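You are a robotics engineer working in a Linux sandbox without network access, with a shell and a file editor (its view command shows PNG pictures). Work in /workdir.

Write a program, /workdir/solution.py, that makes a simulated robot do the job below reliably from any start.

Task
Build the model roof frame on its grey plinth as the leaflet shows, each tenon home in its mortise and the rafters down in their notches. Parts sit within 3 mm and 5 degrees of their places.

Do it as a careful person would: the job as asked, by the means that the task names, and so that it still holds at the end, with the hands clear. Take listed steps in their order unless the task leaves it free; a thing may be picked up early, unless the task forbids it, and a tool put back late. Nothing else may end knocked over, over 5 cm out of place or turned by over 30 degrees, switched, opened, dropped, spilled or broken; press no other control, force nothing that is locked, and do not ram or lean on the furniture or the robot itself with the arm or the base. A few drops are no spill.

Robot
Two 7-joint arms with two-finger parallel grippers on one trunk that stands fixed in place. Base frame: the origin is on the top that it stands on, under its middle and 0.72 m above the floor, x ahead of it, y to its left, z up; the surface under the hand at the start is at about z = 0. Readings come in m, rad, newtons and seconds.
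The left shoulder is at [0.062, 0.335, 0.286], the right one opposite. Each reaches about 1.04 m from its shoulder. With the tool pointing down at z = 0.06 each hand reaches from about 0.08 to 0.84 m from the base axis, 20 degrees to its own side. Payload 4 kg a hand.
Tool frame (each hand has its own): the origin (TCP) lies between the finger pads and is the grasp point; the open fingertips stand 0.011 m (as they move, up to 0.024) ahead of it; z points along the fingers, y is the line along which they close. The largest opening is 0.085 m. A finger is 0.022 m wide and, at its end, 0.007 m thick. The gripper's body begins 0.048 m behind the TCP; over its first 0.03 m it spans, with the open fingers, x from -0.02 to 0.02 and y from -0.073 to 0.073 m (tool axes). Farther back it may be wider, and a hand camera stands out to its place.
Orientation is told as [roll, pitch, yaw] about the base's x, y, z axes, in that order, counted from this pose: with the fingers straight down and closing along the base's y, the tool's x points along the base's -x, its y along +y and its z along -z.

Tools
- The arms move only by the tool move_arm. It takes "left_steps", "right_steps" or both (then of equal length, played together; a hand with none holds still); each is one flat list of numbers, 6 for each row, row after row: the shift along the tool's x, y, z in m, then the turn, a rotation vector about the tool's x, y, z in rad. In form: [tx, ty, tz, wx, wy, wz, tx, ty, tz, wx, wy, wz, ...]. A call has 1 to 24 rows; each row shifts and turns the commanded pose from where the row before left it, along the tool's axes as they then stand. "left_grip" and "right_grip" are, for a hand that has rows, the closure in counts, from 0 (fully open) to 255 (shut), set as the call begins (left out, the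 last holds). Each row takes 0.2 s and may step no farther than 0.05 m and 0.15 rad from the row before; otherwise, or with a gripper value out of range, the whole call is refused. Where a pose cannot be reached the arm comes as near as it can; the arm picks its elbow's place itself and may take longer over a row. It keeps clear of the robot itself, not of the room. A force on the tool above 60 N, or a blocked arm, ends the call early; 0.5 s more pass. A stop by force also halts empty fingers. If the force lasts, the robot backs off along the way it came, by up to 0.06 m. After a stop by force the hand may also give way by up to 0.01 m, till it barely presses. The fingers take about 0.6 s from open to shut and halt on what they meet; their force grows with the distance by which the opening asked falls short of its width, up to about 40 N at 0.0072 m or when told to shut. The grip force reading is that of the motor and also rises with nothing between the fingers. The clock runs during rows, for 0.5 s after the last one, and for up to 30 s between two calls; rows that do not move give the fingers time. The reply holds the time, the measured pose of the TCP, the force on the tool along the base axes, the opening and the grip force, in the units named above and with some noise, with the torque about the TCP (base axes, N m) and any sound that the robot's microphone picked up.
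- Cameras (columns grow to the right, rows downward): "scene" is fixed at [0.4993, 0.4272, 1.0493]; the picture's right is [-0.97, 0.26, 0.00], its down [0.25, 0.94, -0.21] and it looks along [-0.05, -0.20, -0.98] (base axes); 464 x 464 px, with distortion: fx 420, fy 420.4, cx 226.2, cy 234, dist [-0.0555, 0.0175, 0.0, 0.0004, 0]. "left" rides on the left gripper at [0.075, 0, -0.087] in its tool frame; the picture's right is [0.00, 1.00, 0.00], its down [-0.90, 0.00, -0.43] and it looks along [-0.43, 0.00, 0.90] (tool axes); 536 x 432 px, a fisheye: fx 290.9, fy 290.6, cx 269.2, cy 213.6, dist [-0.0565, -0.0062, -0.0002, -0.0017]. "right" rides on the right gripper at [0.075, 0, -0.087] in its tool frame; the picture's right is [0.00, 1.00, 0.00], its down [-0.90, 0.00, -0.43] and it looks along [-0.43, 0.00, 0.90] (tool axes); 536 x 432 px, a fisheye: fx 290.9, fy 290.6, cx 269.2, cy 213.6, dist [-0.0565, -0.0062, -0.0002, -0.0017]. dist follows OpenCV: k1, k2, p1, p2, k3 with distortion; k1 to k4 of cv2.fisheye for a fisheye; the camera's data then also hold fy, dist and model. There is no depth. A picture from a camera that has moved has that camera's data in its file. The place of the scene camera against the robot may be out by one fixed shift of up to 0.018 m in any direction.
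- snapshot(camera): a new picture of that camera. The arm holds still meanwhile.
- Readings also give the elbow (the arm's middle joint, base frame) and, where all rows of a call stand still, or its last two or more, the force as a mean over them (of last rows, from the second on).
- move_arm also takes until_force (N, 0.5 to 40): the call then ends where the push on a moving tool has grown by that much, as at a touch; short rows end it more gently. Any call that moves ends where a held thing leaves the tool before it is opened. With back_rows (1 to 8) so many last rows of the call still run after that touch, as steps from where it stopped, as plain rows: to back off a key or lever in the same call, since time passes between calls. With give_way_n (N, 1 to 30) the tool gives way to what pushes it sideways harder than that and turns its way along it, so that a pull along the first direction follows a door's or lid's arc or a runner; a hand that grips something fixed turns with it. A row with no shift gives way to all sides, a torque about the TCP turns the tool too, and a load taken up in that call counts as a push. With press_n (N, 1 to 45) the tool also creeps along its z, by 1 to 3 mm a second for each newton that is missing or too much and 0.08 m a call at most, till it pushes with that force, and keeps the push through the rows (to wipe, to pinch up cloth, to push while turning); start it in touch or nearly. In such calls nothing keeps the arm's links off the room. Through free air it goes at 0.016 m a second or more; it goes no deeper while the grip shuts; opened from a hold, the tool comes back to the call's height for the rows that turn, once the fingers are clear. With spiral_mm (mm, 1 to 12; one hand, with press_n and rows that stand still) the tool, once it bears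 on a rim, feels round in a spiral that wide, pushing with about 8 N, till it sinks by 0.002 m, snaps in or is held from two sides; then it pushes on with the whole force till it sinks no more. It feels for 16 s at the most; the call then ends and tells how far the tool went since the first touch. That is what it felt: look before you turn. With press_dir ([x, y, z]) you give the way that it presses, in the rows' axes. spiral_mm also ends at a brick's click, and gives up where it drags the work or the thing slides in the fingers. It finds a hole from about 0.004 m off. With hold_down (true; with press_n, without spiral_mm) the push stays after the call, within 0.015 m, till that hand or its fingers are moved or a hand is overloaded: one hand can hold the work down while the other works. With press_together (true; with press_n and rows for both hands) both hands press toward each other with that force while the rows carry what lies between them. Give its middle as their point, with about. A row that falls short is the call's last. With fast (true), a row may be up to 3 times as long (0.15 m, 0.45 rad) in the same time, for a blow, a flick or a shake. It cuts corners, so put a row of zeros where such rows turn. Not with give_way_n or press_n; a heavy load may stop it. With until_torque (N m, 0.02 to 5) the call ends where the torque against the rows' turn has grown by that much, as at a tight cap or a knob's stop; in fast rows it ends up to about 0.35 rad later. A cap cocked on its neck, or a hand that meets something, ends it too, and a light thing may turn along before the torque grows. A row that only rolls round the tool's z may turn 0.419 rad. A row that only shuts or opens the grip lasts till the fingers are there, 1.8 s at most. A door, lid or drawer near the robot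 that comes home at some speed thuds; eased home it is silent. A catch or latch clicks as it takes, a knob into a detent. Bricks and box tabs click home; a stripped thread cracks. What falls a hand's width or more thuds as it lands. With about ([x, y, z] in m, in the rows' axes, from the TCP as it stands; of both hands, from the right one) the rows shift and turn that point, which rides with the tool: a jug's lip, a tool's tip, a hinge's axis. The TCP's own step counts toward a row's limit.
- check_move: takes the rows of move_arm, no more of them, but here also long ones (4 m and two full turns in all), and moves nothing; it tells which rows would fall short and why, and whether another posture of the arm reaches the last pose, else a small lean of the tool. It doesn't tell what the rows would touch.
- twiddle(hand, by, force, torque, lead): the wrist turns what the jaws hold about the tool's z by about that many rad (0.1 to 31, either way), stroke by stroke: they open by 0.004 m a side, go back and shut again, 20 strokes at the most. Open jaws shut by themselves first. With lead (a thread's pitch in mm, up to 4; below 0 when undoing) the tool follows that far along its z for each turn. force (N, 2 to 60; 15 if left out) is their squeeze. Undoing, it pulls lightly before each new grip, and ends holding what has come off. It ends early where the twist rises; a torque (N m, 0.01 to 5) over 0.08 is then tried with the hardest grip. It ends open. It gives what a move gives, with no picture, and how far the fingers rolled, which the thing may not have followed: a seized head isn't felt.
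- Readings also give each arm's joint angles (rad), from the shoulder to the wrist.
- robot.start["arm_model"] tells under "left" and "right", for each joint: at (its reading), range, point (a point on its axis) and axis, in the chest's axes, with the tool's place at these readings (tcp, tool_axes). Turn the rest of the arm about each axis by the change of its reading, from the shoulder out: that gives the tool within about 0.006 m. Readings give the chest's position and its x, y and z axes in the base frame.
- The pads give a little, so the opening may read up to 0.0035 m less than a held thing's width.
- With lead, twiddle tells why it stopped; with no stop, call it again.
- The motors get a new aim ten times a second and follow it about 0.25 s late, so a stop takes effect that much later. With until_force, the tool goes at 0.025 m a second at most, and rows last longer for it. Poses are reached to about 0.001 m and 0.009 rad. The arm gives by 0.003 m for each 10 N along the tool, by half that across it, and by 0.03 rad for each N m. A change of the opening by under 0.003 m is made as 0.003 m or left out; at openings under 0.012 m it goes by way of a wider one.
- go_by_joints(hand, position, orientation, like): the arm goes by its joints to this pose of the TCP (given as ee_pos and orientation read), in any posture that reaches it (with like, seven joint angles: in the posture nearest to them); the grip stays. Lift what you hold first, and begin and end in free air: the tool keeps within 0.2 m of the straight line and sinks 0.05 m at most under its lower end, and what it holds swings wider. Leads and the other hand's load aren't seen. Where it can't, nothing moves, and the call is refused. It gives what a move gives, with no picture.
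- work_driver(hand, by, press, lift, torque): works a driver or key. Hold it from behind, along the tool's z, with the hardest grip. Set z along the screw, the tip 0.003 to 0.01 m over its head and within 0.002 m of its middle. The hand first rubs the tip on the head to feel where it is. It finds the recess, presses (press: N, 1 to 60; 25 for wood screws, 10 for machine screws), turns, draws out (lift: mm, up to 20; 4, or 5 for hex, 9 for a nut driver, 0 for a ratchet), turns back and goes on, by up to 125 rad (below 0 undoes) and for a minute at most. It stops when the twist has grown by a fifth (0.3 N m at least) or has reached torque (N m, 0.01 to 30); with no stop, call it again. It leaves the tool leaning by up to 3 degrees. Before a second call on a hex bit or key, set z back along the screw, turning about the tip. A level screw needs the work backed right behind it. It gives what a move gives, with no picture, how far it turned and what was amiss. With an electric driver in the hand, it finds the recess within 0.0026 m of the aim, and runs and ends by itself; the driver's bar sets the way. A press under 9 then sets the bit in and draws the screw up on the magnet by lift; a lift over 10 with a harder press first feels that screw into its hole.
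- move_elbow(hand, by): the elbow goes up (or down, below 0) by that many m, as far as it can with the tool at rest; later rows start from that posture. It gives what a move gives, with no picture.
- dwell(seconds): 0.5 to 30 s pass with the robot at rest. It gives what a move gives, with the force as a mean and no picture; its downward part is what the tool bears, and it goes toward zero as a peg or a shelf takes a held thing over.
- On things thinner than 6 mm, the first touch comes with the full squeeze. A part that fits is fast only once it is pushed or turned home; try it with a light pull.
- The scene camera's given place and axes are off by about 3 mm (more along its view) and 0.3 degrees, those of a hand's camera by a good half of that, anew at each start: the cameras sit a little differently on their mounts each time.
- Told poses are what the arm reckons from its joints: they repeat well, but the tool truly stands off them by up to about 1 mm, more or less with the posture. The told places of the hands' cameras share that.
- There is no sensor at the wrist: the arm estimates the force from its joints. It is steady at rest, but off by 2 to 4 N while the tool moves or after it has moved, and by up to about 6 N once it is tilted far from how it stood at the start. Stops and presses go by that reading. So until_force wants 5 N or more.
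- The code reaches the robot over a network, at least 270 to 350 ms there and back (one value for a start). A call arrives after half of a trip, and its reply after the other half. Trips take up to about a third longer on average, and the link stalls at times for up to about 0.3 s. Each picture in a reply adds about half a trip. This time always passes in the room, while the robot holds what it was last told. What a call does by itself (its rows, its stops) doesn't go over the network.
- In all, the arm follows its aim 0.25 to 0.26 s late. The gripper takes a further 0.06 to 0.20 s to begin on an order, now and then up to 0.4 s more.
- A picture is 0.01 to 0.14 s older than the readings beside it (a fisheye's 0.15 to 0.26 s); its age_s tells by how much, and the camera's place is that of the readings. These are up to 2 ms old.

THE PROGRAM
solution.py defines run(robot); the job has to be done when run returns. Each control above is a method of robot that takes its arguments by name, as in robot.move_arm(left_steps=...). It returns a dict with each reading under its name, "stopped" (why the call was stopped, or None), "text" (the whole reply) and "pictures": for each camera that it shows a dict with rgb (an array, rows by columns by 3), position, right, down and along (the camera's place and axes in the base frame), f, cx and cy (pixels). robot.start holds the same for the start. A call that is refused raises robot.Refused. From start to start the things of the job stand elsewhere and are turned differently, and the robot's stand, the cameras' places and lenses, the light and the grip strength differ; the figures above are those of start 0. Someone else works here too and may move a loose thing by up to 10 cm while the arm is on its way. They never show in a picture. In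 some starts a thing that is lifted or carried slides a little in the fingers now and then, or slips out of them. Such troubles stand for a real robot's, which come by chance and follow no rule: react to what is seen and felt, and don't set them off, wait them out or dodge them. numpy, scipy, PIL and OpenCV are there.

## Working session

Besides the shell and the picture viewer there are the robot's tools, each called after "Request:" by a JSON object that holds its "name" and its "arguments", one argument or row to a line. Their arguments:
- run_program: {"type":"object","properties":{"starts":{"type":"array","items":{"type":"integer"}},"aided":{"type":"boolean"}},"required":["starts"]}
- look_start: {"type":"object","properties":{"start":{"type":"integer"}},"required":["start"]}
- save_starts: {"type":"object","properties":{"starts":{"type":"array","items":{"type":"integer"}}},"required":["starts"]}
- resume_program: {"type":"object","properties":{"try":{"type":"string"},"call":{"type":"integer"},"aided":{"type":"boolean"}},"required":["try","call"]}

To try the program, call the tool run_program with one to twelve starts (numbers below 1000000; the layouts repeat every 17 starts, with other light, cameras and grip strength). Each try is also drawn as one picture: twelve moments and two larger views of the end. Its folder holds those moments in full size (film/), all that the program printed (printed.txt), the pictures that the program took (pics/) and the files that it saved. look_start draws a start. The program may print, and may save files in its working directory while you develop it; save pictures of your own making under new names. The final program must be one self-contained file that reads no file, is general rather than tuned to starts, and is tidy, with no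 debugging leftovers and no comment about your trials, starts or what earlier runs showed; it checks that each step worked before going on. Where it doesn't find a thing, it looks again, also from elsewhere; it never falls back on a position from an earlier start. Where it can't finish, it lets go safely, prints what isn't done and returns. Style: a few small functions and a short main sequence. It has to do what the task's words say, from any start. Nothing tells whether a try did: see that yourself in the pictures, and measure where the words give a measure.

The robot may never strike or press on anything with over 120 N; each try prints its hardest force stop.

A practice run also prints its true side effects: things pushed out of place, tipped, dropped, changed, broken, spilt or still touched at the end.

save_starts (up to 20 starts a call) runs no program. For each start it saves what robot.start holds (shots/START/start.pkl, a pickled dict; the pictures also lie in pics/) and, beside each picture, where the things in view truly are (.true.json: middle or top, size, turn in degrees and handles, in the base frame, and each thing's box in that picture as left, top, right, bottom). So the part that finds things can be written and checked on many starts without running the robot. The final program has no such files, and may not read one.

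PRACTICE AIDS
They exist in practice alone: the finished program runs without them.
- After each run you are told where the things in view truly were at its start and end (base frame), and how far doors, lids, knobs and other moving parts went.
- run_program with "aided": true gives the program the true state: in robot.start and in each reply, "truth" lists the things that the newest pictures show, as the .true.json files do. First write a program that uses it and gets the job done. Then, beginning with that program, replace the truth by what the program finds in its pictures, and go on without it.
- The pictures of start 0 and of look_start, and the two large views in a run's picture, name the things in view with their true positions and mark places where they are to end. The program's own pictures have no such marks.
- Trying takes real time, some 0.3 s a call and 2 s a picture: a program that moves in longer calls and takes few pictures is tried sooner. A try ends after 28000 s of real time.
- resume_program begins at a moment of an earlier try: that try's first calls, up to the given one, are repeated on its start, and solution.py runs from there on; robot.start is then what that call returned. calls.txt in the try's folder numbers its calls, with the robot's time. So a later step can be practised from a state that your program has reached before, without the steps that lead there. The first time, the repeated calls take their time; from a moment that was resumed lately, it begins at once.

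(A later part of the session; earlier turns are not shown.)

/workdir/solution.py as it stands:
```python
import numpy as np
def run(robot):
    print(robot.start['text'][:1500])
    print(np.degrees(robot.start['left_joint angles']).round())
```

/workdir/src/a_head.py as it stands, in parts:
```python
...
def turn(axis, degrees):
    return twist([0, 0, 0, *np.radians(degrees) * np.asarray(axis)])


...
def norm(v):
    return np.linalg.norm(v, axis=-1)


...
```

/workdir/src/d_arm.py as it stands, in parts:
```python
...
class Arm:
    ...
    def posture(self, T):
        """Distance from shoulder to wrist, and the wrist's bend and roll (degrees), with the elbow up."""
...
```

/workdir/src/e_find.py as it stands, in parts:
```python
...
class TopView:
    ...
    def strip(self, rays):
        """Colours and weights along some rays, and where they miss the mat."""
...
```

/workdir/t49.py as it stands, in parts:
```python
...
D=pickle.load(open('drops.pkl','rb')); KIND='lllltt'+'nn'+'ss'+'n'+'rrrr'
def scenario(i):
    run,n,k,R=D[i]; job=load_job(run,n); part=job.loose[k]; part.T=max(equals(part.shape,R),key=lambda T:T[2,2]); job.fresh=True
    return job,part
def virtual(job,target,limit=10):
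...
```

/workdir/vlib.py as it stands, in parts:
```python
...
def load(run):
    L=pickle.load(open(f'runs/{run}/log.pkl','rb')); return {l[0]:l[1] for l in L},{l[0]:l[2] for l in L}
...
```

```bash
cd /workdir && cp keep_final3.py solution.py && ls shots | head -30 | paste -s; python - <<'E'
import pickle,numpy as np,glob
np.set_printoptions(precision=3,suppress=True)
s=pickle.load(open('shots/0/start.pkl','rb'))
m=s['arm_model']['left']
for k,v in m.items(): print(k,np.array(v))
for f in sorted(glob.glob('shots/*/start.pkl')):
    s=pickle.load(open(f,'rb')); print(f,np.degrees(s['left_joint angles']).round(),s['left_ee_pos'],s['left_orientation'])
E
cat src/f_plan.py
```

```text
0	1	10	11	12	13	14	15	16	2	3	4	5	6	7	8	9
at [ 0.348  0.209  0.928  1.615 -0.168  1.4   -2.541]
range [[-3.054  3.054]
 [-2.199  2.199]
 [-3.054  3.054]
 [ 0.035  2.531]
 [-3.054  3.054]
 [-2.042  2.042]
 [-3.054  3.054]]
point [[ 0.06   0.33  -0.128]
 [ 0.062  0.335  0.   ]
 [ 0.105  0.326  0.206]
 [ 0.15   0.306  0.41 ]
 [ 0.323  0.416  0.374]
 [ 0.409  0.475  0.357]
 [ 0.41   0.475  0.189]]
axis [[ 0.     0.    -1.   ]
 [ 0.341  0.94   0.   ]
 [ 0.195 -0.071  0.978]
 [-0.531  0.831  0.167]
 [ 0.815  0.555 -0.168]
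 [-0.563  0.827  0.001]
 [ 0.001  0.002 -1.   ]]
slides [False False False False False False False]
tcp [0.41  0.475 0.047]
tool_axes [[-1.     0.003 -0.001]
 [ 0.003  1.     0.002]
 [ 0.001  0.002 -1.   ]]
shots/0/start.pkl [  20.   12.   53.   92.  -10.   80. -146.] [0.4097, 0.4752, 0.333] [0.002, -0.002, -0.004]
shots/1/start.pkl [ -26.   20.   17.   81.   -6.   80. -137.] [0.4186, 0.6048, 0.3179] [0.002, 0.0, -0.002]
shots/10/start.pkl [ -29.   23.   19.   77.   -8.   81. -132.] [0.4201, 0.6425, 0.313] [0.002, -0.002, -0.002]
shots/11/start.pkl [  13.    6.   31.   91.   -3.   84. -162.] [0.4063, 0.4164, 0.3638] [0.002, -0.002, 0.002]
shots/12/start.pkl [   2.   18.   37.   85.  -11.   80. -145.] [0.452, 0.5052, 0.3204] [0.0, 0.0, 0.0]
shots/13/start.pkl [ -12.   11.   28.   85.   -5.   85. -140.] [0.3819, 0.5482, 0.3627] [0.0, 0.0, 0.0]
shots/14/start.pkl [  18.   13.   51.   97.  -11.   75. -145.] [0.4123, 0.4723, 0.3001] [0.0, 0.0, -0.002]
shots/15/start.pkl [ -16.   18.   27.   80.   -8.   84. -137.] [0.418, 0.579, 0.3426] [0.0, 0.0, -0.002]
shots/16/start.pkl [   9.   18.   37.   85.  -11.   81. -151.] [0.4693, 0.46, 0.3258] [0.002, -0.002, -0.002]
shots/2/start.pkl [   1.   21.   39.   94.  -14.   70. -138.] [0.4392, 0.5251, 0.2607] [-0.002, -0.003, 0.002]
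shots/3/start.pkl [ -22.   23.   24.   80.  -10.   79. -134.] [0.4342, 0.6146, 0.302] [0.0, 0.0, -0.002]
shots/4/start.pkl [ -17.   24.   26.   83.  -11.   75. -136.] [0.449, 0.5921, 0.2771] [0.002, 0.0, -0.002]
shots/5/start.pkl [  16.   10.   50.   93.   -8.   81. -145.] [0.3957, 0.4864, 0.3391] [0.0, 0.0, 0.0]
shots/6/start.pkl [  -4.   20.   33.   95.  -12.   69. -140.] [0.4353, 0.5279, 0.2548] [0.0, 0.0, 0.0]
shots/7/start.pkl [  38.   14.   67.   97.  -13.   78. -149.] [0.4143, 0.4253, 0.3147] [0.0, 0.0, -0.002]
shots/8/start.pkl [ -30.   22.   15.   82.   -6.   77. -134.] [0.4133, 0.629, 0.293] [0.002, -0.002, -0.009]
shots/9/start.pkl [  -7.   19.   28.   93.   -9.   70. -143.] [0.4369, 0.5245, 0.2681] [0.0, 0.0, 0.0]
# ---------------------------------------------------------------- the leaflet

class Step:
    """A part's place on the plinth, its joints (mouth, step that carries it) and how deep they go."""

    def __init__(self, shape, pose, depth, joints):
        self.shape, self.pose, self.depth = shape, pose, depth
        self.mouths, self.carriers = np.array([j[0] for j in joints], float), [j[1] for j in joints]


def leaflet():
    posts = {(x, y): Step(LONG, shift(x, y, 45.5), 10, [((x, y, 0), None)]) for x, y in SOCKETS[::-1]}
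    ties = {x: Step(TIE, shift(x, 0, 78) @ turn(Z, 90), 31, [((x, y, 101), posts[x, y]) for y in (-55, 55)])
            for x in (85, -85)}
    plates = {y: Step(PURLIN, shift(0, y, 94), 15, [((x, y, 101), posts[x, y]) for x in (-85, 85)]) for y in (-55, 55)}
    kings = {x: Step(SHORT, shift(x, 0, 112), 12, [((x, 0, 86), ties[x])]) for x in (85, -85)}
    ridge = Step(PURLIN, shift(0, 0, 146), 12, [((x, 0, 150), kings[x]) for x in (-85, 85)])
    rafters = [Step(RAFTER, shift(x, 0, 119.5) @ turn(Z, 90), 6,
                    [((x, -55, 102), plates[-55]), ((x, 55, 102), plates[55]), ((x, 0, 154), ridge)])
               for x in NOTCHES[::-1]]
    return [*posts.values(), *ties.values(), *plates.values(), *kings.values(), ridge, *rafters]


def equals(shape, T):
    """The poses in which the shape fills the same space."""
    return [T @ turn(Z, yaw) @ turn(X, flip) for yaw in range(0, 360, 90 if shape in POSTS else 180)
            for flip in (0, 180)[:1 + (shape is SHORT)]]


def nearest_equal(shape, T, like):
    return min(equals(shape, T), key=lambda pose: norm(gap(pose, like)[3:]))


def misfit(part, T):
    """How far a part is from a pose, in mm and in degrees."""
    error = gap(nearest_equal(part.shape, T, part.T), part.T)
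    return norm(error[:3]), np.degrees(norm(error[3:]))


def aligned(T, points, wanted, exact):
    """The pose T moved so that its points come near the wanted ones, and the exact ones onto them."""
    R, spokes = np.eye(4), [np.vstack([p - p.mean(0), 5 * np.eye(3)]) for p in (wanted, points)]
    R[:3, :3] = Rotation.align_vectors(*spokes)[0].as_matrix()
    return shift(*(wanted - apply(R, points))[exact].mean(0)) @ R @ T


# ---------------------------------------------------------------- grasps and free space

TIP = 24.


def grasp(point, yaw, tilt, depth=0.):
    """The tool's pose with its fingertips so far past a point."""
    return shift(*point) @ turn(Z, yaw) @ turn(Y, 180 + tilt) @ shift(0, 0, depth - TIP)


def bar_grasps(part, frame, half):
    """Across the upper face of a bar. One that is hard to get at turns into fingers that lean or stand askew."""
    face = max(range(0, 360, 90), key=lambda roll: (part.T @ frame @ turn(X, roll))[2, 2])
    wide, tall = half[:0:-1] if face % 180 else half[1:]
    turns = [(lean, 0) for lean in range(-24, 25, 3)] + [(0, skew) for skew in (-45, -30, 30, 45)]
    for (lean, skew), catch in itertools.product(turns, (13, 10, 7.5, 5.5)):
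        sin, cos = abs(np.sin(np.radians(lean))), np.cos(np.radians(lean))
        width = 2 * (wide * cos + tall * sin) / np.cos(np.radians(skew)) + 22 * abs(np.tan(np.radians(skew)))
        upright, leaning = frame @ turn(X, face), frame @ turn(X, face + lean)
        spots = np.linspace(-.75, .75, 7) / (1 + abs(skew) / 90)
        for along, yaw, tilt in itertools.product(spots, (0, 180), range(-45, 46, 15)):
            point = along * half[0], 0, tall * cos - wide * sin - catch + 11 * abs(np.sin(np.radians(tilt)))
            cost = abs(lean) + abs(skew) + abs(tilt) / 4 + 10 * abs(along)
            cost += abs(catch - 5.5 - abs(tilt) / 15) if face else 90 / catch - 7
            yield cost, leaning @ grasp(point, yaw + skew, tilt), upright @ grasp(point, yaw, tilt), width


def post_grasps(part):
    """Across the body, best below the upper shoulder and in line with the post; a lying post also as a bar."""
    frame, half = part.shape.boxes[1]
    for along, yaw, tilt, depth in itertools.product((1, 0, -1), range(0, 360, 90), range(-180, 180, 10), (6, 0, -3)):
        hold = frame @ grasp((0, 0, along * (half[2] - 12)), yaw, tilt, depth)
        yield abs(tilt) / 5 + 6 - depth + 5 * (1 - along), hold, hold, 18
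    if abs(part.T[2, 2]) < .8:
        yield from ((cost + 40, *rest) for cost, *rest in bar_grasps(part, frame @ turn(Y, 90), half[::-1]))


def rafter_grasps(part):
    """By the faces at the apex, or else by the edges of a leg, best slanting from the apex."""
    for yaw, tilt in itertools.product((0, 180), range(-50, 51, 10)):
        yield abs(tilt) / 5, *[grasp((0, 0, 39), yaw, tilt)] * 2, 12
    for (leg, _), side, along in itertools.product(RAFTER.boxes[:2], (-90, 90), range(-40, 41, 16)):
        for yaw, tilt in itertools.product((0, 180), range(-60, 61, 10)):
            hold = leg @ turn(X, side) @ grasp((along, 0, 11 * abs(np.sin(np.radians(tilt))) - 4), yaw, tilt)
            yield 35 + 20 * hold[2, 2] + along * leg[0, 3] / 400, hold, hold, 16.4


def beam_grasps(part):
    """As a bar, or with the fingers in two notches."""
    yield from bar_grasps(part, np.eye(4), part.shape.high)
    for yaw, tilt in itertools.product((90, 270) * (part.shape is PURLIN), [*range(-55, -10, 5), *range(15, 60, 5)]):
        in_notches = grasp((0, 0, 3.2), yaw, tilt, TIP - fingertip(66)) @ shift(11 * np.sign(tilt), 0, 0)
        yield 10 + abs(tilt) / 5, in_notches, in_notches, 67


def grasps(part):
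    """Cost, the tool's pose on the part before and after the fingers shut, and the width between them."""
    return (post_grasps if part.shape in POSTS else beam_grasps if part.shape in BEAMS else rafter_grasps)(part)


def is_firm(shape, reach, hold):
    """Whether a grasp is good enough to fit the part with."""
    if shape in POSTS:
        return reach is hold
    x, _, z = apply(reach, (0, 0, TIP))
    return abs(reach[1, 1]) > .998 and (shape is RAFTER or abs(x) < 40 and z < 1 and reach[2, 2] < -.94)


def useful_grasps(part):
    """A sample of the tool's poses for taking a part as it lies, so that it can be fitted or righted next."""
    def is_useful(cost, reach, hold):
        if part.shape in BEAMS:
            return cost < 15 and (part.T[2, 2] < .5 or is_firm(part.shape, reach, hold))
        return reach is hold and hold[2, 2] < -.45 and (part.T @ reach)[2, 2] < -.55

    return part.T @ RANDOM.choice([option[1] for option in grasps(part) if is_useful(*option[:3])], 16)


def lays(part):
    """Cost and pose for letting a part go. From a slant it falls onto its nearest face."""
    if part.shape in POSTS:
        return [(50, turn(Y, 90)), (90, turn(Y, 65)), (110, turn(Y, 115)), (150, np.eye(4))]
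    if part.shape is RAFTER:
        return [(50, np.eye(4)), (100, turn(X, 90)), (140, turn(X, 60)), (140, turn(X, 120))]
    up = -part.T[2] if part.held else part.T[2]
    lying = 90 * round(np.arctan2(abs(up[1]), up[2]) / (np.pi / 2))
    return [(12, turn(X, lying - 50)), (100, turn(X, lying))] if lying else [(50, np.eye(4))]


def fallen(shape, T):
    """The pose T after the part has tipped about its lowest edge onto its nearest face."""
    points = apply(T, shape.points)
    edge = points[points[:, 2].argmin()]
    up = max([*T[:3, :3].T, *-T[:3, :3].T], key=lambda axis: axis[2])
    tip = twist(np.r_[edge, Rotation.align_vectors(Z, up)[0].as_rotvec()])
    return resting(shape, tip @ shift(*-edge) @ T, edge[2])


class Body:
    """Boxes and their edges, for measuring gaps."""

    def __init__(self, boxes, ground=()):
        self.solids, self.boxes, self.points = boxes, boxes + list(ground), wire(boxes)

    def gap_to(self, other, T):
        """Least distance to another body at the pose T."""
        seen = apply(inv(T), self.points)
        near = ((seen > other.points.min(0) - 30) & (seen < other.points.max(0) + 30)).all(1)
        return np.r_[distance(apply(T, other.points), self.boxes), distance(seen[near], other.boxes), 30].min()


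@functools.cache
def body_of_hand(opening):
    return Body(hand_boxes(opening))


def holder_boxes(part):
    """The pieces of rack or stand under an upright post or rafter pair."""
    bars = [box((x, 0, 12), (28, 47, 25)) for x in (-79, 79)]
    pieces = [box((0, 0, 6), (49, 49, 12))] * (part.shape in POSTS) + bars * (part.shape is RAFTER)
    return placed(shift(*part.T[:2, 3], 9) @ turn(Z, heading(part.T)), pieces) * bool(abs(part.T[2, 2]) > .9)


def cells(points):
    return np.clip(points[..., :2] / 2 + (0, 50), 0, 599).astype(np.int32)


def height_map(boxes):
    """The top of the highest box over each 2 mm cell of the table."""
    heights = np.zeros((600, 600), np.float32)
    for corners in sorted((wire([solid], 999) for solid in boxes), key=lambda corners: corners[:, 2].max()):
        cv2.fillConvexPoly(heights, cv2.convexHull(cells(corners)), corners[:, 2].max())
    return heights


def cheapest(options, surcharge):
    """Total cost and the option (cost, ...) for which it is about the least; (inf, None) if none will do."""
    best, patience = (np.inf, None), 12
    for option in sorted(options, key=lambda option: option[0]):
        if option[0] >= best[0] or patience == 0:
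            break
        total = option[0] + surcharge(*option[1:])
        patience -= total < np.inf
        if total < best[0]:
            best = total, option
    return best
```

```bash
cd /workdir && python - <<'E'
from PIL import Image
ims=[Image.open('runs/029_start135/pics/%03d_left.png'%n) for n in (128,137,139,152)]
w,h=ims[0].size
o=Image.new('RGB',(2*w,2*h))
for i,im in enumerate(ims): o.paste(im,(i%2*w,i//2*h))
o.save('v.png')
E
```

```text
(no output)
```

View /workdir/v.png

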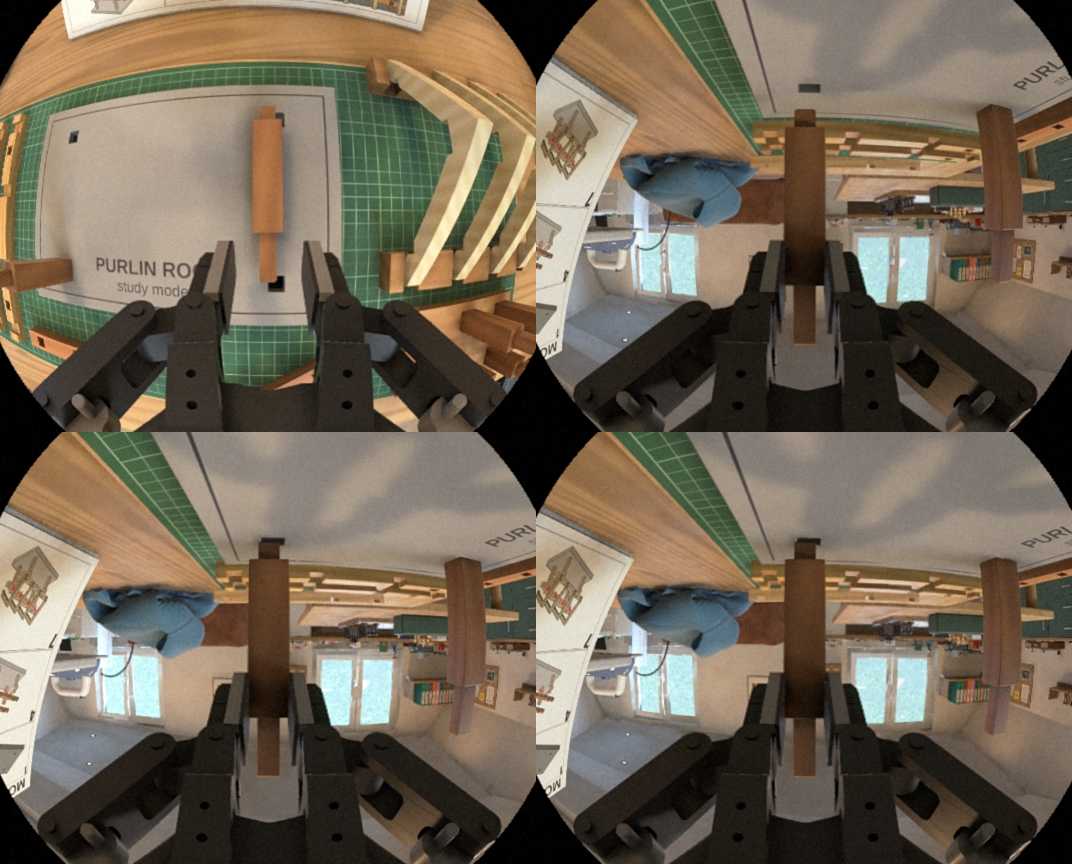

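```bash
cd /workdir && cat t49.py; cat t32.py | head -40; tail -n 6 o49*.txt | cut -c1-200; cat ed.py; cat t54.py
```

```text
# planning-only recovery from dropped poses: t49.py kinds part parts [ids]
from t32 import *
import time,warnings,io,contextlib; warnings.filterwarnings('ignore')
D=pickle.load(open('drops.pkl','rb')); KIND='lllltt'+'nn'+'ss'+'n'+'rrrr'
def scenario(i):
    run,n,k,R=D[i]; job=load_job(run,n); part=job.loose[k]; part.T=max(equals(part.shape,R),key=lambda T:T[2,2]); job.fresh=True
    return job,part
def virtual(job,target,limit=10):
    log=''
    for _ in range(limit+4):
        if not job.to_do: return True,log
        step=job.to_do[0]
        try: part,(cost,reach,hold,w,sl)=job.choose(step)
        except Trouble: return False,log+' STUCK'
        job.tries=2*(part in job.loose and is_firm(part.shape,reach,hold)); job.held=Part(part.shape,inv(hold),held=True); job.first_hold=job.held.T
        tag=('*' if part is target else '')+part.shape.name[0]+('' if part in job.loose else '!')
        job.loose=[p for p in job.loose if p is not part]; job.built={s:p for s,p in job.built.items() if p is not part}
        job.arm.opening=w if reach is hold else 18
        held=hold,job.arm.opening,job.room(); ch=job.destination(job.places(step) if job.tries and part.shape is step.shape else [],*held)[1]; fin=bool(ch)
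        ch=ch or job.destination(job.rests(job.held),*held)[1]; job.held=None
        if ch is None: return False,log+' %s NOWHERE'%tag
        if fin:
            job.built[step]=Part(part.shape,ch[1]); job.moved=[]; log+=' %s>B'%tag
            if part is target: return True,log
        else:
            new=Part(part.shape,fallen(part.shape,ch[1])); job.loose.append(new); log+=' %s>(%d,%d,t%d)'%(tag,*new.T[:2,3],np.degrees(np.arccos(np.clip(new.T[2,2],-1,1))))
            job.moved.append(new); job.set_downs+=1
            if part is target: target=new
            limit-=1
            if not limit: break
    return False,log+' LOOP'
if __name__=='__main__':
    ids=[int(a) for a in sys.argv[4:]] or [i for i in range(len(D)) if KIND[i%15] in sys.argv[1] and D[i][3][2,3]>-20]
    for i in ids[int(sys.argv[2])::int(sys.argv[3])]:
        job,part=scenario(i); t=time.time(); T=part.T; rel=inv(job.plinth.T)@T
        with contextlib.redirect_stdout(io.StringIO()): ok,log=virtual(job,part)
        print('OK  ' if ok else 'FAIL',KIND[i%15],i,'step',i%15,'at',T[:3,3].round().astype(int),'rel',rel[:2,3].round().astype(int),'t%d'%np.degrees(np.arccos(np.clip(T[2,2],-1,1))),log,'%ds'%(time.time()-t),flush=True)
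from t9 import *
import dev; dev.STATE={"n":0}
def load_job(run,n):
    d=pickle.load(open(f'runs/{run}/saves.pkl','rb')); s=d['saves'][n]; job=Job(Fake(d['start'])); un=lambda p:p and Part(SH[p[0]],p[1],p[2])
    job.arm.read(s['last']); job.arm.aim=s['aim']; job.arm.mount.T=s['mount']; job.arm.mount.white=s['white']
    job.mat,job.mat_size,job.plinth,job.held,job.holders=s['mat'],s['mat_size'],un(s['plinth']),un(s['held']),s['holders']
    job.holders=[b for p in map(un,d['saves'][min(d['saves'])]['loose']) for b in holder_boxes(p)] if run<'018' else job.holders
    job.first_hold=s['first_hold']; job.tries=s.get('tries',2); job.built={job.steps[i]:un(p) for i,p in s['built']}; job.loose=[un(p) for p in s['loose']]
    return job
if __name__=='__main__':
    job=load_job('016_start20',229); room=job.room(); h=inv(job.held.T); hand=body_of_hand(21)
    for c,T,roll in job.rests(job.held):
        P=T@h
        print('%.0f'%c,show(T),roll,'|',show(P@turn(Y,180)),'%.2f'%P[2,2],np.round(job.arm.posture(P)),np.round(job.arm.posture(shift(0,0,45)@P)),'%.1f'%(room.gap_to(hand,P)))
    job=load_job('016_start20',221); part=[p for p in job.loose if p.shape is PURLIN][0]
    for c,T,roll in job.rests(part)[::4]: print(c,show(T))
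    c,(_,reach,hold,w,sl)=job.plan(job.steps[10],part); print(c,show(hold@turn(Y,180))); d=job.destination(None,hold,18,job.room(part),job.rests(part)); print(d[0],show(d[1][1]),job.arm.posture(d[1][1]@hold),job.room(part).gap_to(hand,d[1][1]@hold))
    print(job.robot.start['arm_model']['left']['range'])
==> o49a.txt <==
OK   r 284 step 14 at [243 172  85] rel [-323  -24] t0  *r>B 0s
OK   l 286 step 1 at [632 133  36] rel [138 -54] t113  *l>(450,192,t90) *l>B 13s
OK   l 288 step 3 at [435 174  40] rel [-56   6] t89  *l>B 7s
OK   s 294 step 9 at [543 195  40] rel [-19  -9] t89  s!>(779,277,t90) n!>(574,326,t0) n!>(726,215,t0) *s>(794,158,t90) n>B n>B s>B *s>B 127s
OK   r 297 step 12 at [372 182 167] rel [-97  -6] t5  *r>B 0s
OK   r 299 step 14 at [273 324  32] rel [-226  126] t95  *r>(448,319,t0) *r>B 6s

==> o49b.txt <==
OK   r 283 step 13 at [270 189  34] rel [-222   12] t90  *r>(697,247,t90) r>B *r>(454,303,t0) *r>B 12s
OK   l 285 step 0 at [369 304  74] rel [-207  116] t23  l>B *l>B 0s
OK   l 287 step 2 at [361 250  40] rel [-131   71] t75  *l>B 0s
OK   s 293 step 8 at [304 285  34] rel [-204   96] t81  *s>B 0s
OK   r 296 step 11 at [325 164  82] rel [-240  -26] t28  *r>(599,296,t0) r>B *r>B 5s
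OK   r 298 step 13 at [293 152  86] rel [-275  -29] t0  *r>B 0s

==> o49c.txt <==
FAIL s 69 step 9 at [479 213  40] rel [-84   9] t89  r>(751,208,t0) r>(638,94,t0) s!>(355,167,t89) n!>(614,332,t0) t!>(779,265,t0) *s>(394,179,t90) t>(779,265,t0) t>(779,265,t0) t>(779,265,t0) t>(779,
OK   l 107 step 2 at [411 224  18] rel [-151   18] t90  l>B r>(722,190,t0) t>(553,325,t0) r>(544,98,t0) *l>(567,212,t90) *l>B 219s

==> o49p.txt <==
    14444    0.242    0.000    1.247    0.000 a_head.py:44(gap)
    15564    0.032    0.000    1.074    0.000 f_plan.py:57(post_grasps)
    15552    0.075    0.000    1.040    0.000 f_plan.py:52(grasp)
   332766    0.140    0.000    0.955    0.000 {method 'min' of 'numpy.ndarray' objects}
    57978    0.545    0.000    0.815    0.000 _index_tricks_impl.py:344(__getitem__)
   332766    0.078    0.000    0.814    0.000 _methods.py:45(_amin)

==> o49r.txt <==
OK   r 192 step 12 at [470 179 165] rel [-22   1] t19  *r>B 2s
OK   r 193 step 13 at [219 151  86] rel [-272  -29] t1  *r>B 2s
FAIL r 194 step 14 at [286 211  35] rel [-283   17] t89  STUCK 2s
OK   r 206 step 11 at [630 183 164] rel [73  2] t1  *r>B 2s
FAIL r 207 step 12 at [412 131  36] rel [-155  -43] t88  r>B r>B STUCK 15s
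OK   r 208 step 13 at [447 201 164] rel [-116   -4] t16  *r>B 2s

==> o49t.txt <==
OK   n 280 step 10 at [622 202 110] rel [53 33] t145  *n>(799,213,t89) *n>(554,324,t0) *n>B 10s
OK   t 289 step 4 at [529 266  40] rel [21 79] t90  *t>(426,322,t0) *t>B 4s
OK   t 290 step 5 at [603 324  17] rel [ 95 137] t0  *t>B 0s
OK   n 291 step 6 at [694 154  17] rel [200 -32] t0  *n>B 0s
OK   n 292 step 7 at [573 223 125] rel [ 0 59] t0  *n>B 0s
OK   n 295 step 10 at [542 156 136] rel [ 33 -21] t168  *n>(707,307,t89) *n>(536,307,t0) *n>B 9s
def sub(f,a,b):
    f='/workdir/src/'+[x for x in __import__('os').listdir('/workdir/src') if x.startswith(f) and x.endswith('.py')][0]
    s=open(f).read(); assert s.count(a)==1,(f,s.count(a),a); open(f,'w').write(s.replace(a,b))
def cut(f,a,b,new):
    """replace from a up to (not including) b"""
    f='/workdir/src/'+[x for x in __import__('os').listdir('/workdir/src') if x.startswith(f) and x.endswith('.py')][0]
    s=open(f).read(); assert s.count(a)==1,(f,s.count(a),a); i=s.index(a); j=s.index(b,i+1) if b else len(s); open(f,'w').write(s[:i]+new+s[j:])
# planning-only run of whole builds from each run's first survey
from t49 import *
for run in sys.argv[1:]:
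    d=pickle.load(open(f'runs/{run}/saves.pkl','rb')); job=load_job(run,min(d['saves'])); t=time.time(); out=''
    while job.to_do:
        with contextlib.redirect_stdout(io.StringIO()):
            try: ok,log=virtual(job,None,6)
            except IndexError: break
        out+=log
        if 'LOOP' not in log or out.count('(')>8: break
    print(run,int(run.split('start')[1])%17,len(job.built),out.replace(' LOOP','').replace('>B',''),'%ds'%(time.time()-t),flush=True)
```

```bash
cd /workdir && head -20 t9.py; cat dev.py | head; cat > t59.py <<'E'
# distribution of forearm twist / camera slope in planned recoveries
from t49 import *
import t49
def tw(arm,T):
    to_wrist = T[:3, 3] - arm.length * T[:3, 2] - arm.shoulder; span = norm(to_wrist); hinge = np.cross(Z, to_wrist) / norm(to_wrist[:2])
    droop = np.arccos(np.clip((span ** 2 + arm.fore ** 2 - arm.upper ** 2) / (2 * span * arm.fore), -1, 1))
    forearm = turn(hinge, np.degrees(droop))[:3, :3] @ to_wrist / span; axis = np.cross(forearm,T[:3, 2])
    return np.degrees(np.arccos(axis@hinge/norm(axis)))
ids=[i for i in range(len(D)) if KIND[i%15] in sys.argv[1] and D[i][3][2,3]>-20]
for i in ids[int(sys.argv[2])::int(sys.argv[3])]:
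    job,part=scenario(i); t=time.time(); T=part.T; out=[]
    if abs(T[2,2])>.95 and part.shape is not RAFTER: continue
    ch0,de0=job.choose,job.destination; depth=[0]
    def desc(P): return '(tw%d b%d v%.2f)'%(tw(job.arm,P),job.arm.posture(P)[1],(P@job.arm.mount.T)[2,2])
    def choose(step):
        depth[0]+=1
        try: r=ch0(step)
        finally: depth[0]-=1
        out.append('P'+desc(r[0].T@r[1][1])); return r
    def dest(goals,hold,*a):
        r=de0(goals,hold,*a)
        if not depth[0] and r[1] is not None: out.append(('B' if len(goals)<=8 else 'R')+desc(r[1][1]@hold))
        return r
    job.choose,job.destination=choose,dest
    with contextlib.redirect_stdout(io.StringIO()): ok,log=virtual(job,part)
    print('OK  ' if ok else 'FAIL',KIND[i%15],i,'t%d'%np.degrees(np.arccos(np.clip(T[2,2],-1,1))),log,'%ds'%(time.time()-t),'|',' '.join(out),flush=True)
E
export OMP_NUM_THREADS=1 OPENBLAS_NUM_THREADS=1; (timeout 560 python t59.py lstnr 0 4 > o59a.txt 2>&1 &) ; timeout 560 python t59.py lstnr 1 4 > o59b.txt 2>&1; sleep 3; wc -l o59?.txt; cat o59a.txt | cut -c1-260 | head -50
```

```text
from dev import *
import time
STATE={}
def setup(run):
    d,arm,V=load_run(run); job=Job(Fake(d['start']))
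    for v in V[1:]: v.mount=job.arm.mount
    m=find_mat(V[0]); job.mat,job.mat_size=m[0],np.array(m[1:])
    return d,job,V
SH={s.name:s for s in (PLINTH,LONG,SHORT,TIE,PURLIN,RAFTER)}
def world(v): return [Part(SH[n],T.copy(),h) for n,T,h in v.e['world']]
src=open('src/c_vision.py').read()
if __name__=='__main__':
  for run,ns in (('008_start0',(37,58,79,104,117,119,121)),('008_start2',(29,31,33,35))):
    for g in (1,1.5,2.2,3):
        d,job,V=setup(run)
        V=[v for v in V if v.e['n']<125]
        for v in V: v.rgb=(255*(v.rgb/255)**g*(1.4**(g-1))).astype(np.float32)
        job.locate_plinth(V[1:7]); P=job.plinth; out=[]
        for v in V[7:]:
            if v.e['n'] not in ns: continue
import glob,pickle,sys
for f in sorted(glob.glob('/workdir/src/*.py')): exec(compile(open(f).read(),f,'exec'))
from vlib import load,sheet,rect,grid
np.set_printoptions(precision=2,suppress=True,linewidth=170)
def told_tool(r,s='left'):
    T=shift(*np.array(r[s+'_ee_pos'])*1000); T[:3,:3]=Rotation.from_euler('xyz',r[s+'_orientation']).as_matrix()@np.diag([-1.,1,-1]); return T
def draw(view,parts,others=(),s=2,crop=None):
    im=cv2.resize(view.rgb[...,::-1].astype(np.uint8),None,fx=s,fy=s,interpolation=cv2.INTER_CUBIC)
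    for p in parts:
        idx=visible(view,p,[*parts,*others])
  14 o59a.txt
  20 o59b.txt
  34 total
OK   l 0 t90  *l>B 0s | P(tw1 b87 v-0.70) B(tw57 b110 v-0.72)
OK   s 8 t89  *s>B 0s | P(tw21 b67 v-1.00) B(tw63 b88 v0.09)
OK   r 12 t0  *r>B 0s | P(tw0 b38 v-0.90) B(tw0 b63 v-0.90)
OK   l 16 t90  l>B l>B t>(724,198,t0) *l>(577,164,t90) *l>B 151s | P(tw1 b39 v-0.81) B(tw2 b84 v-0.81) P(tw2 b47 v-0.69) B(tw2 b71 v-0.70) P(tw2 b25 v-0.90) R(tw0 b70 v-0.90) P(tw16 b60 v-0.73) R(tw21 b40 v-0.76) P(tw48 b40 v-1.00) B(tw35 b100 v-0.08)
OK   s 24 t89  *s>B 0s | P(tw15 b54 v-0.42) B(tw55 b63 v-0.91)
OK   r 28 t92  *r>(690,267,t90) r>B *r>(449,305,t0) *r>B 20s | P(tw1 b28 v-0.91) R(tw0 b70 v-0.90) P(tw0 b33 v-0.90) B(tw0 b60 v-0.90) P(tw48 b76 v-0.25) R(tw88 b57 v-0.69) P(tw0 b42 v-0.90) B(tw0 b56 v-0.90)
OK   l 32 t90  *l>(756,210,t90) *l>B 17s | P(tw9 b34 v-0.81) R(tw10 b72 v-0.81) P(tw40 b78 v-0.97) B(tw52 b61 v-0.25)
OK   r 42 t10  *r>B 0s | P(tw6 b81 v-0.81) B(tw0 b74 v-0.90)
OK   l 46 t89  *l>(493,204,t90) *l>B 16s | P(tw4 b68 v-0.81) R(tw16 b36 v-0.81) P(tw45 b44 v-1.00) B(tw146 b54 v-0.08)
OK   s 54 t89  *s>B 1s | P(tw18 b42 v-0.70) B(tw42 b105 v-0.72)
OK   r 58 t27  *r>(488,300,t0) *r>B 11s | P(tw66 b43 v-0.61) R(tw81 b63 v-0.18) P(tw0 b46 v-0.90) B(tw0 b60 v-0.90)
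OK   l 62 t90  *l>(685,177,t90) *l>B 17s | P(tw21 b28 v-0.76) R(tw17 b60 v-0.76) P(tw43 b68 v-0.97) B(tw50 b61 v-0.25)
OK   n 70 t63  *n>(659,297,t0) *n>B 39s | P(tw5 b77 v-0.76) R(tw40 b107 v-0.49) P(tw0 b54 v-0.90) B(tw0 b60 v-0.90)
OK   r 74 t118  *r>(705,280,t90) *r>(520,308,t0) *r>B 17s | P(tw42 b28 v-0.84) R(tw2 b20 v-0.99) P(tw46 b91 v-0.25) R(tw25 b105 v-0.68) P(tw0 b49 v-0.90) B(tw0 b60 v-0.90)
```

```bash
cd /workdir && cat o59b.txt | cut -c1-240; grep -h "destination" runs/0{18,19,20,21,22,23,24,25}*/debug.txt | awk '{print}' | python -c "
import sys,re
for l in sys.stdin:
    v=[float(x) for x in re.findall(r'-?\d+\.?\d*',l)]
    if abs(v[10])>25 or abs(v[9])>25: print(l.strip())
" | head -40
```

```text
FAIL l 1 t90  l>B l>B t>(581,315,t0) r>(538,70,t0) r>(792,152,t0) STUCK 230s | P(tw4 b46 v-0.70) B(tw6 b94 v-0.70) P(tw6 b52 v-0.56) B(tw5 b78 v-0.57) P(tw1 b22 v-0.90) R(tw0 b43 v-0.90) P(tw0 b38 v-0.90) B(tw0 b58 v-0.90) P(tw7 b88 v-0.70)
OK   s 9 t60  *s>B 2s | P(tw11 b83 v-0.74) B(tw60 b82 v0.10)
OK   r 13 t0  *r>B 0s | P(tw0 b40 v-0.90) B(tw0 b64 v-0.90)
OK   l 17 t72  *l>(493,160,t89) *l>B 29s | P(tw12 b32 v-0.78) R(tw53 b38 v-0.56) P(tw36 b34 v-1.00) B(tw55 b76 v0.10)
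OK   n 21 t88  *n>(584,332,t0) *n>B 4s | P(tw1 b70 v-0.86) R(tw45 b74 v-0.58) P(tw0 b43 v-0.90) B(tw0 b59 v-0.90)
OK   r 29 t113  *r>(513,320,t0) *r>B 8s | P(tw86 b56 v-0.80) R(tw31 b106 v-0.18) P(tw0 b48 v-0.90) B(tw0 b59 v-0.90)
Traceback (most recent call last):
  File "/workdir/t59.py", line 25, in <module>
    with contextlib.redirect_stdout(io.StringIO()): ok,log=virtual(job,part)
                                                           ~~~~~~~^^^^^^^^^^
  File "/workdir/t49.py", line 20, in virtual
    ch=ch or job.destination(job.rests(job.held),*held)[1]; job.held=None
             ~~~~~~~~~~~~~~~^^^^^^^^^^^^^^^^^^^^^^^^^^^
  File "/workdir/t59.py", line 22, in dest
    if not depth[0] and r[1] is not None: out.append(('B' if len(goals)<=8 else 'R')+desc(r[1][1]@hold))
                                                                                     ~~~~^^^^^^^^^^^^^^
  File "/workdir/t59.py", line 14, in desc
    def desc(P): return '(tw%d b%d v%.2f)'%(tw(job.arm,P),job.arm.posture(P)[1],(P@job.arm.mount.T)[2,2])
                        ~~~~~~~~~~~~~~~~~~^~~~~~~~~~~~~~~~~~~~~~~~~~~~~~~~~~~~~~~~~~~~~~~~~~~~~~~~~~~~~~~
ValueError: cannot convert float NaN to integer
destination 0.0 [573.9 225.8  76.6] [ 0.1 -0.  -2.8] hold [ 4.5  0.2 30.5] [   0.1  -11.2 -180. ]
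destination 0.0 [568.6 115.9  76.4] [-0.  -0.1 87.2] hold [ 0.1 -0.3 31. ] [-0.   0.4  0.1]
destination 0.0 [568.6 116.1  76.5] [ 0.  -0.1 87.2] hold [-0.4 -0.1 31.6] [ 0.4  0.3 -0. ]
destination 0.0 [614.1 240.6  76.1] [-0.1  0.2 -0.1] hold [-0.   0.4 30.4] [ 0.3 -0.  90. ]
destination 0.0 [613.9 130.6  76.4] [-0.1  0.2 -0.1] hold [ 0.1 -3.3 29.9] [  0.2 -10.   90. ]
destination 0.0 [614.2 130.5  76.9] [-0.1 -0.1 -0. ] hold [-0.1 -2.5 33. ] [ 0.2 -9.  89.9]
destination 87.6 [362.6 313.4  64.5] [ 0.   0.  86.9] hold [ 0.5  0.  31.3] [0.  0.1 0. ]
destination 0.0 [568.6 115.9  76.4] [-0.  -0.  87.2] hold [ 0.4 -0.3 27.8] [0.2 0.8 0. ]
destination 0.0 [404.2 234.1  76.4] [ 0.  -0.  -2.8] hold [ 7.4 -0.1 29.2] [  -1.   -20.6 -179.6]
destination 87.6 [362.6 313.4  64.5] [  0.    0.  -93.1] hold [ 6.4 -0.  29.7] [  0.  -19.8 180. ]
destination 0.0 [404.  234.2  76.6] [ 0.1 -0.1 87.2] hold [ 1.7 -0.5 27.8] [0.6 0.3 0. ]
destination 0.0 [398.6 124.3  76.4] [ 0.1 -0.1 87.2] hold [-9.9 -0.5 27.7] [  0.9 -30.8  -0.4]
destination 0.0 [573.7 225.9  76.4] [ 0.1  0.1 -2.8] hold [ 3.7  0.2 30.1] [  -0.2  -10.7 -179.9]
destination 0.0 [568.3 116.   76.2] [ 0.1  0.1 -2.8] hold [ 2.9  0.4 29.9] [   0.3  -10.6 -180. ]
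destination 88.6 [653.1 123.9  64.5] [ 0.   0.  -2.9] hold [ 3.6 -0.  30.4] [  0.   -9.9 180. ]
destination 0.0 [568.2 116.1  76.3] [-0.1  0.1 -2.8] hold [ 6.4  0.3 30.1] [  -0.   -20.4 -179.9]
destination 0.0 [403.9 234.5  76.4] [-0.1  0.1 -2.8] hold [ 0.5  0.  29. ] [ 0.5  0.2 90. ]
destination 0.0 [398.4 124.6  76.6] [-0.1  0.1 -2.8] hold [ 8.8  0.4 27.5] [  0.6 -30.2 179.7]
destination 10.7 [481.  286.7  20.9] [-40.   -0.  177.1] hold [  0.7 -27.4  -0.1] [90.  -0.1  0.2]
destination 0.0 [571.1 171.2 142.7] [-0.1  0.1 -2.8] hold [ 6.8  0.4 31.4] [  0.4 -19.9 179.9]
destination 0.0 [401.3 179.6 143. ] [-0.1  0.1 -2.8] hold [10.   0.2 30.3] [  -0.1  -29.5 -179.9]
destination 2.7 [401.5 179.8 143.2] [-0.2  0.  -2.8] hold [-0.  16.9 33.3] [-0.  39.9 90. ]
destination 5.3 [597.9 169.7 150.8] [  0.    0.1 -92.8] hold [-4.3 -0.3 62.6] [  0.2 -10.1  -0.2]
destination 14.4 [598.1 170.  151.1] [  0.   -0.1 -92.8] hold [-2.2 -0.3 61.3] [ 0.1 -9.3  0.2]
destination 2.4 [526.2 173.5 151.1] [-0.   0.1 87.2] hold [-0.1 -0.3 62.8] [ 0.2 -0.2 -0. ]
destination 3.0 [446.3 177.5 151. ] [-0.   0.1 87.2] hold [-0.3 -0.2 62.7] [ 0.1 -0.5 -0. ]
destination 0.2 [374.4 181.  151. ] [-0.   0.1 87.2] hold [ 0.1 -0.3 65.5] [ 0.1 -8.4  0.1]
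destination 0.0 [615.2 240.5  76.5] [ 0.  -0.   0.1] hold [ 0.3  0.2 30.5] [ 0.3 -0.5 90. ]
destination 0.0 [615.4 130.5  76.5] [ 0.  -0.   0.1] hold [ 3.9  0.6 30.2] [  0.9 -10.6 179.9]
destination 87.0 [468.  322.   64.5] [0. 0. 0.] hold [ 2.7 -0.  29.8] [  0. -10. 180.]
destination 0.0 [615.2 130.8  76.3] [-0.1 -0.   0.1] hold [ 0.3  0.2 29.3] [-0.1 -0.2 90.1]
destination 0.0 [445.  240.4  76. ] [-0.1 -0.   0.1] hold [ 1.9  0.3 28.9] [   0.2   -9.7 -180. ]
destination 0.0 [445.2 130.4  76.2] [-0.1 -0.   0.1] hold [ 5.9  0.3 29.2] [   0.   -19.8 -179.9]
destination 10.6 [448.  308.   20.9] [-40.   0. 180.] hold [ -0.6 -26.4   0.4] [ -89.9    0.3 -179.8]
destination 6.5 [588.  322.   20.9] [40.  0.  0.] hold [ 0.3 27.1 -0.2] [  90.    -0.2 -179.8]
destination 0.0 [615.4 186.2 143.1] [-0.1  0.2 90.1] hold [ 6.3  0.2 31.5] [  -0.2  -19.8 -179.9]
destination 0.0 [445.4 186.  142.9] [-0.2 -0.1  0.1] hold [ 7.7  0.5 31.4] [  0.7 -21.3 179.7]
destination 0.0 [445.2 185.3 143.2] [ 0.  -0.2 90.1] hold [-0.7 -0.6 31.9] [ 0.6 -0.1 -0.1]
destination 0.0 [563.9 234.1  76.5] [-0.   0.1  0.1] hold [ 3.4  0.4 30.3] [  0.4 -10.2 179.9]
destination 0.0 [564.1 124.1  76.5] [-0.   0.1  0.1] hold [ 6.5  0.4 29. ] [  0.5 -20.1 179.9]Exception ignored on flushing sys.stdout:
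BrokenPipeError: [Errno 32] Broken pipe
```

```bash
cd /workdir && python - <<'E'
import json,glob,numpy as np,itertools
for r in sorted(glob.glob('runs/0[12]*')):
    out=[]
    for f in sorted(glob.glob(r+'/pics/*_left.json'),key=lambda f:int(f.split('/')[-1].split('_')[0])):
        d=json.load(open(f)); dn,al=np.array(d['down']),np.array(d['along']); x=-.9*dn-.43*al; z=-.43*dn+.9*al
        p=(np.array(d['position'])-.075*x+.087*z)*1000
        out.append((int(f.split('/')[-1].split('_')[0]),al[2],z[2],p))
    s=''
    for k,g in itertools.groupby(out,key=lambda o:o[1]>-.45 or o[2]>-.68):
        g=list(g)
        if k: s+=' [%d: %d pics v%.2f z%.2f at %d,%d,%d]'%(g[0][0],len(g),g[-1][1],g[-1][2],*g[-1][3])
    if s: print(r,s)
E
```

```text
runs/025_start100  [304: 1 pics v-0.82 z-0.50 at 748,280,86] [339: 4 pics v0.10 z-0.34 at 419,216,200] [508: 1 pics v-0.24 z-0.34 at 672,370,202] [586: 1 pics v-0.07 z-0.49 at 469,404,82] [663: 1 pics v0.08 z-0.35 at 592,403,104]
runs/025_start101  [86: 1 pics v-0.40 z-0.75 at 471,287,88] [116: 3 pics v-0.42 z-0.77 at 526,148,74] [142: 6 pics v-0.06 z-0.48 at 606,107,141] [232: 2 pics v-0.91 z-0.64 at 734,238,57] [265: 2 pics v-0.82 z-0.50 at 730,242,54] [491: 1 pics v-0.87 z-0.57 at 796,248,105] [518: 2 pics v-0.28 z-0.67 at 809,233,60]
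runs/025_start102  [186: 6 pics v-0.03 z-0.46 at 410,84,140] [440: 4 pics v-0.24 z-0.63 at 582,225,217] [825: 1 pics v0.08 z-0.36 at 513,426,92] [925: 1 pics v0.08 z-0.36 at 470,433,94]
runs/025_start103  [322: 1 pics v-0.35 z-0.65 at 390,100,87]
runs/026_start104  [38: 1 pics v-0.87 z-0.57 at 568,205,134] [79: 4 pics v-0.85 z-0.53 at 601,201,145]
runs/026_start105  [273: 3 pics v-0.33 z-0.71 at 718,223,50]
runs/026_start106  [132: 1 pics v-0.58 z-0.64 at 410,338,55]
runs/026_start108  [123: 1 pics v-0.58 z-0.64 at 442,337,53]
runs/026_start109  [305: 2 pics v-0.37 z-0.73 at 838,292,72]
runs/027_start110  [28: 6 pics v-0.39 z-0.74 at 551,276,149] [97: 6 pics v-0.42 z-0.77 at 387,105,150] [240: 6 pics v-0.43 z-0.78 at 412,188,219]
runs/027_start114  [122: 1 pics v-0.58 z-0.64 at 542,340,55] [169: 1 pics v-0.58 z-0.64 at 465,330,54] [270: 8 pics v-0.39 z-0.75 at 393,207,218]
runs/028_start120  [236: 1 pics v-0.58 z-0.64 at 666,353,52]
runs/028_start122  [128: 2 pics v-0.25 z-0.64 at 337,320,74]
runs/028_start123  [224: 1 pics v-0.58 z-0.64 at 407,353,54] [258: 1 pics v-0.58 z-0.64 at 444,342,54]
runs/028_start125  [133: 1 pics v-0.58 z-0.64 at 444,338,54]
runs/028_start126  [270: 4 pics v-0.33 z-0.70 at 714,221,50]
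runs/028_start132  [267: 1 pics v-0.58 z-0.64 at 551,338,51]
runs/029_start127  [94: 6 pics v-0.40 z-0.76 at 388,105,151] [237: 6 pics v-0.42 z-0.77 at 411,188,220]
runs/029_start128  [265: 1 pics v-0.49 z-0.62 at 611,308,53]
runs/029_start131  [121: 1 pics v-0.58 z-0.64 at 572,340,54] [186: 1 pics v-0.58 z-0.64 at 404,337,53] [287: 6 pics v-0.42 z-0.77 at 423,179,219]
runs/029_start135  [137: 9 pics v0.02 z-0.41 at 626,106,119]
runs/029_start137  [180: 1 pics v-0.37 z-0.56 at 564,347,53]
runs/029_start140  [165: 1 pics v-0.59 z-0.64 at 415,332,54]
runs/029_start149  [59: 1 pics v-0.87 z-0.57 at 684,215,111] [103: 4 pics v-0.27 z-0.66 at 540,133,150] [361: 1 pics v-0.58 z-0.64 at 617,343,52]
```

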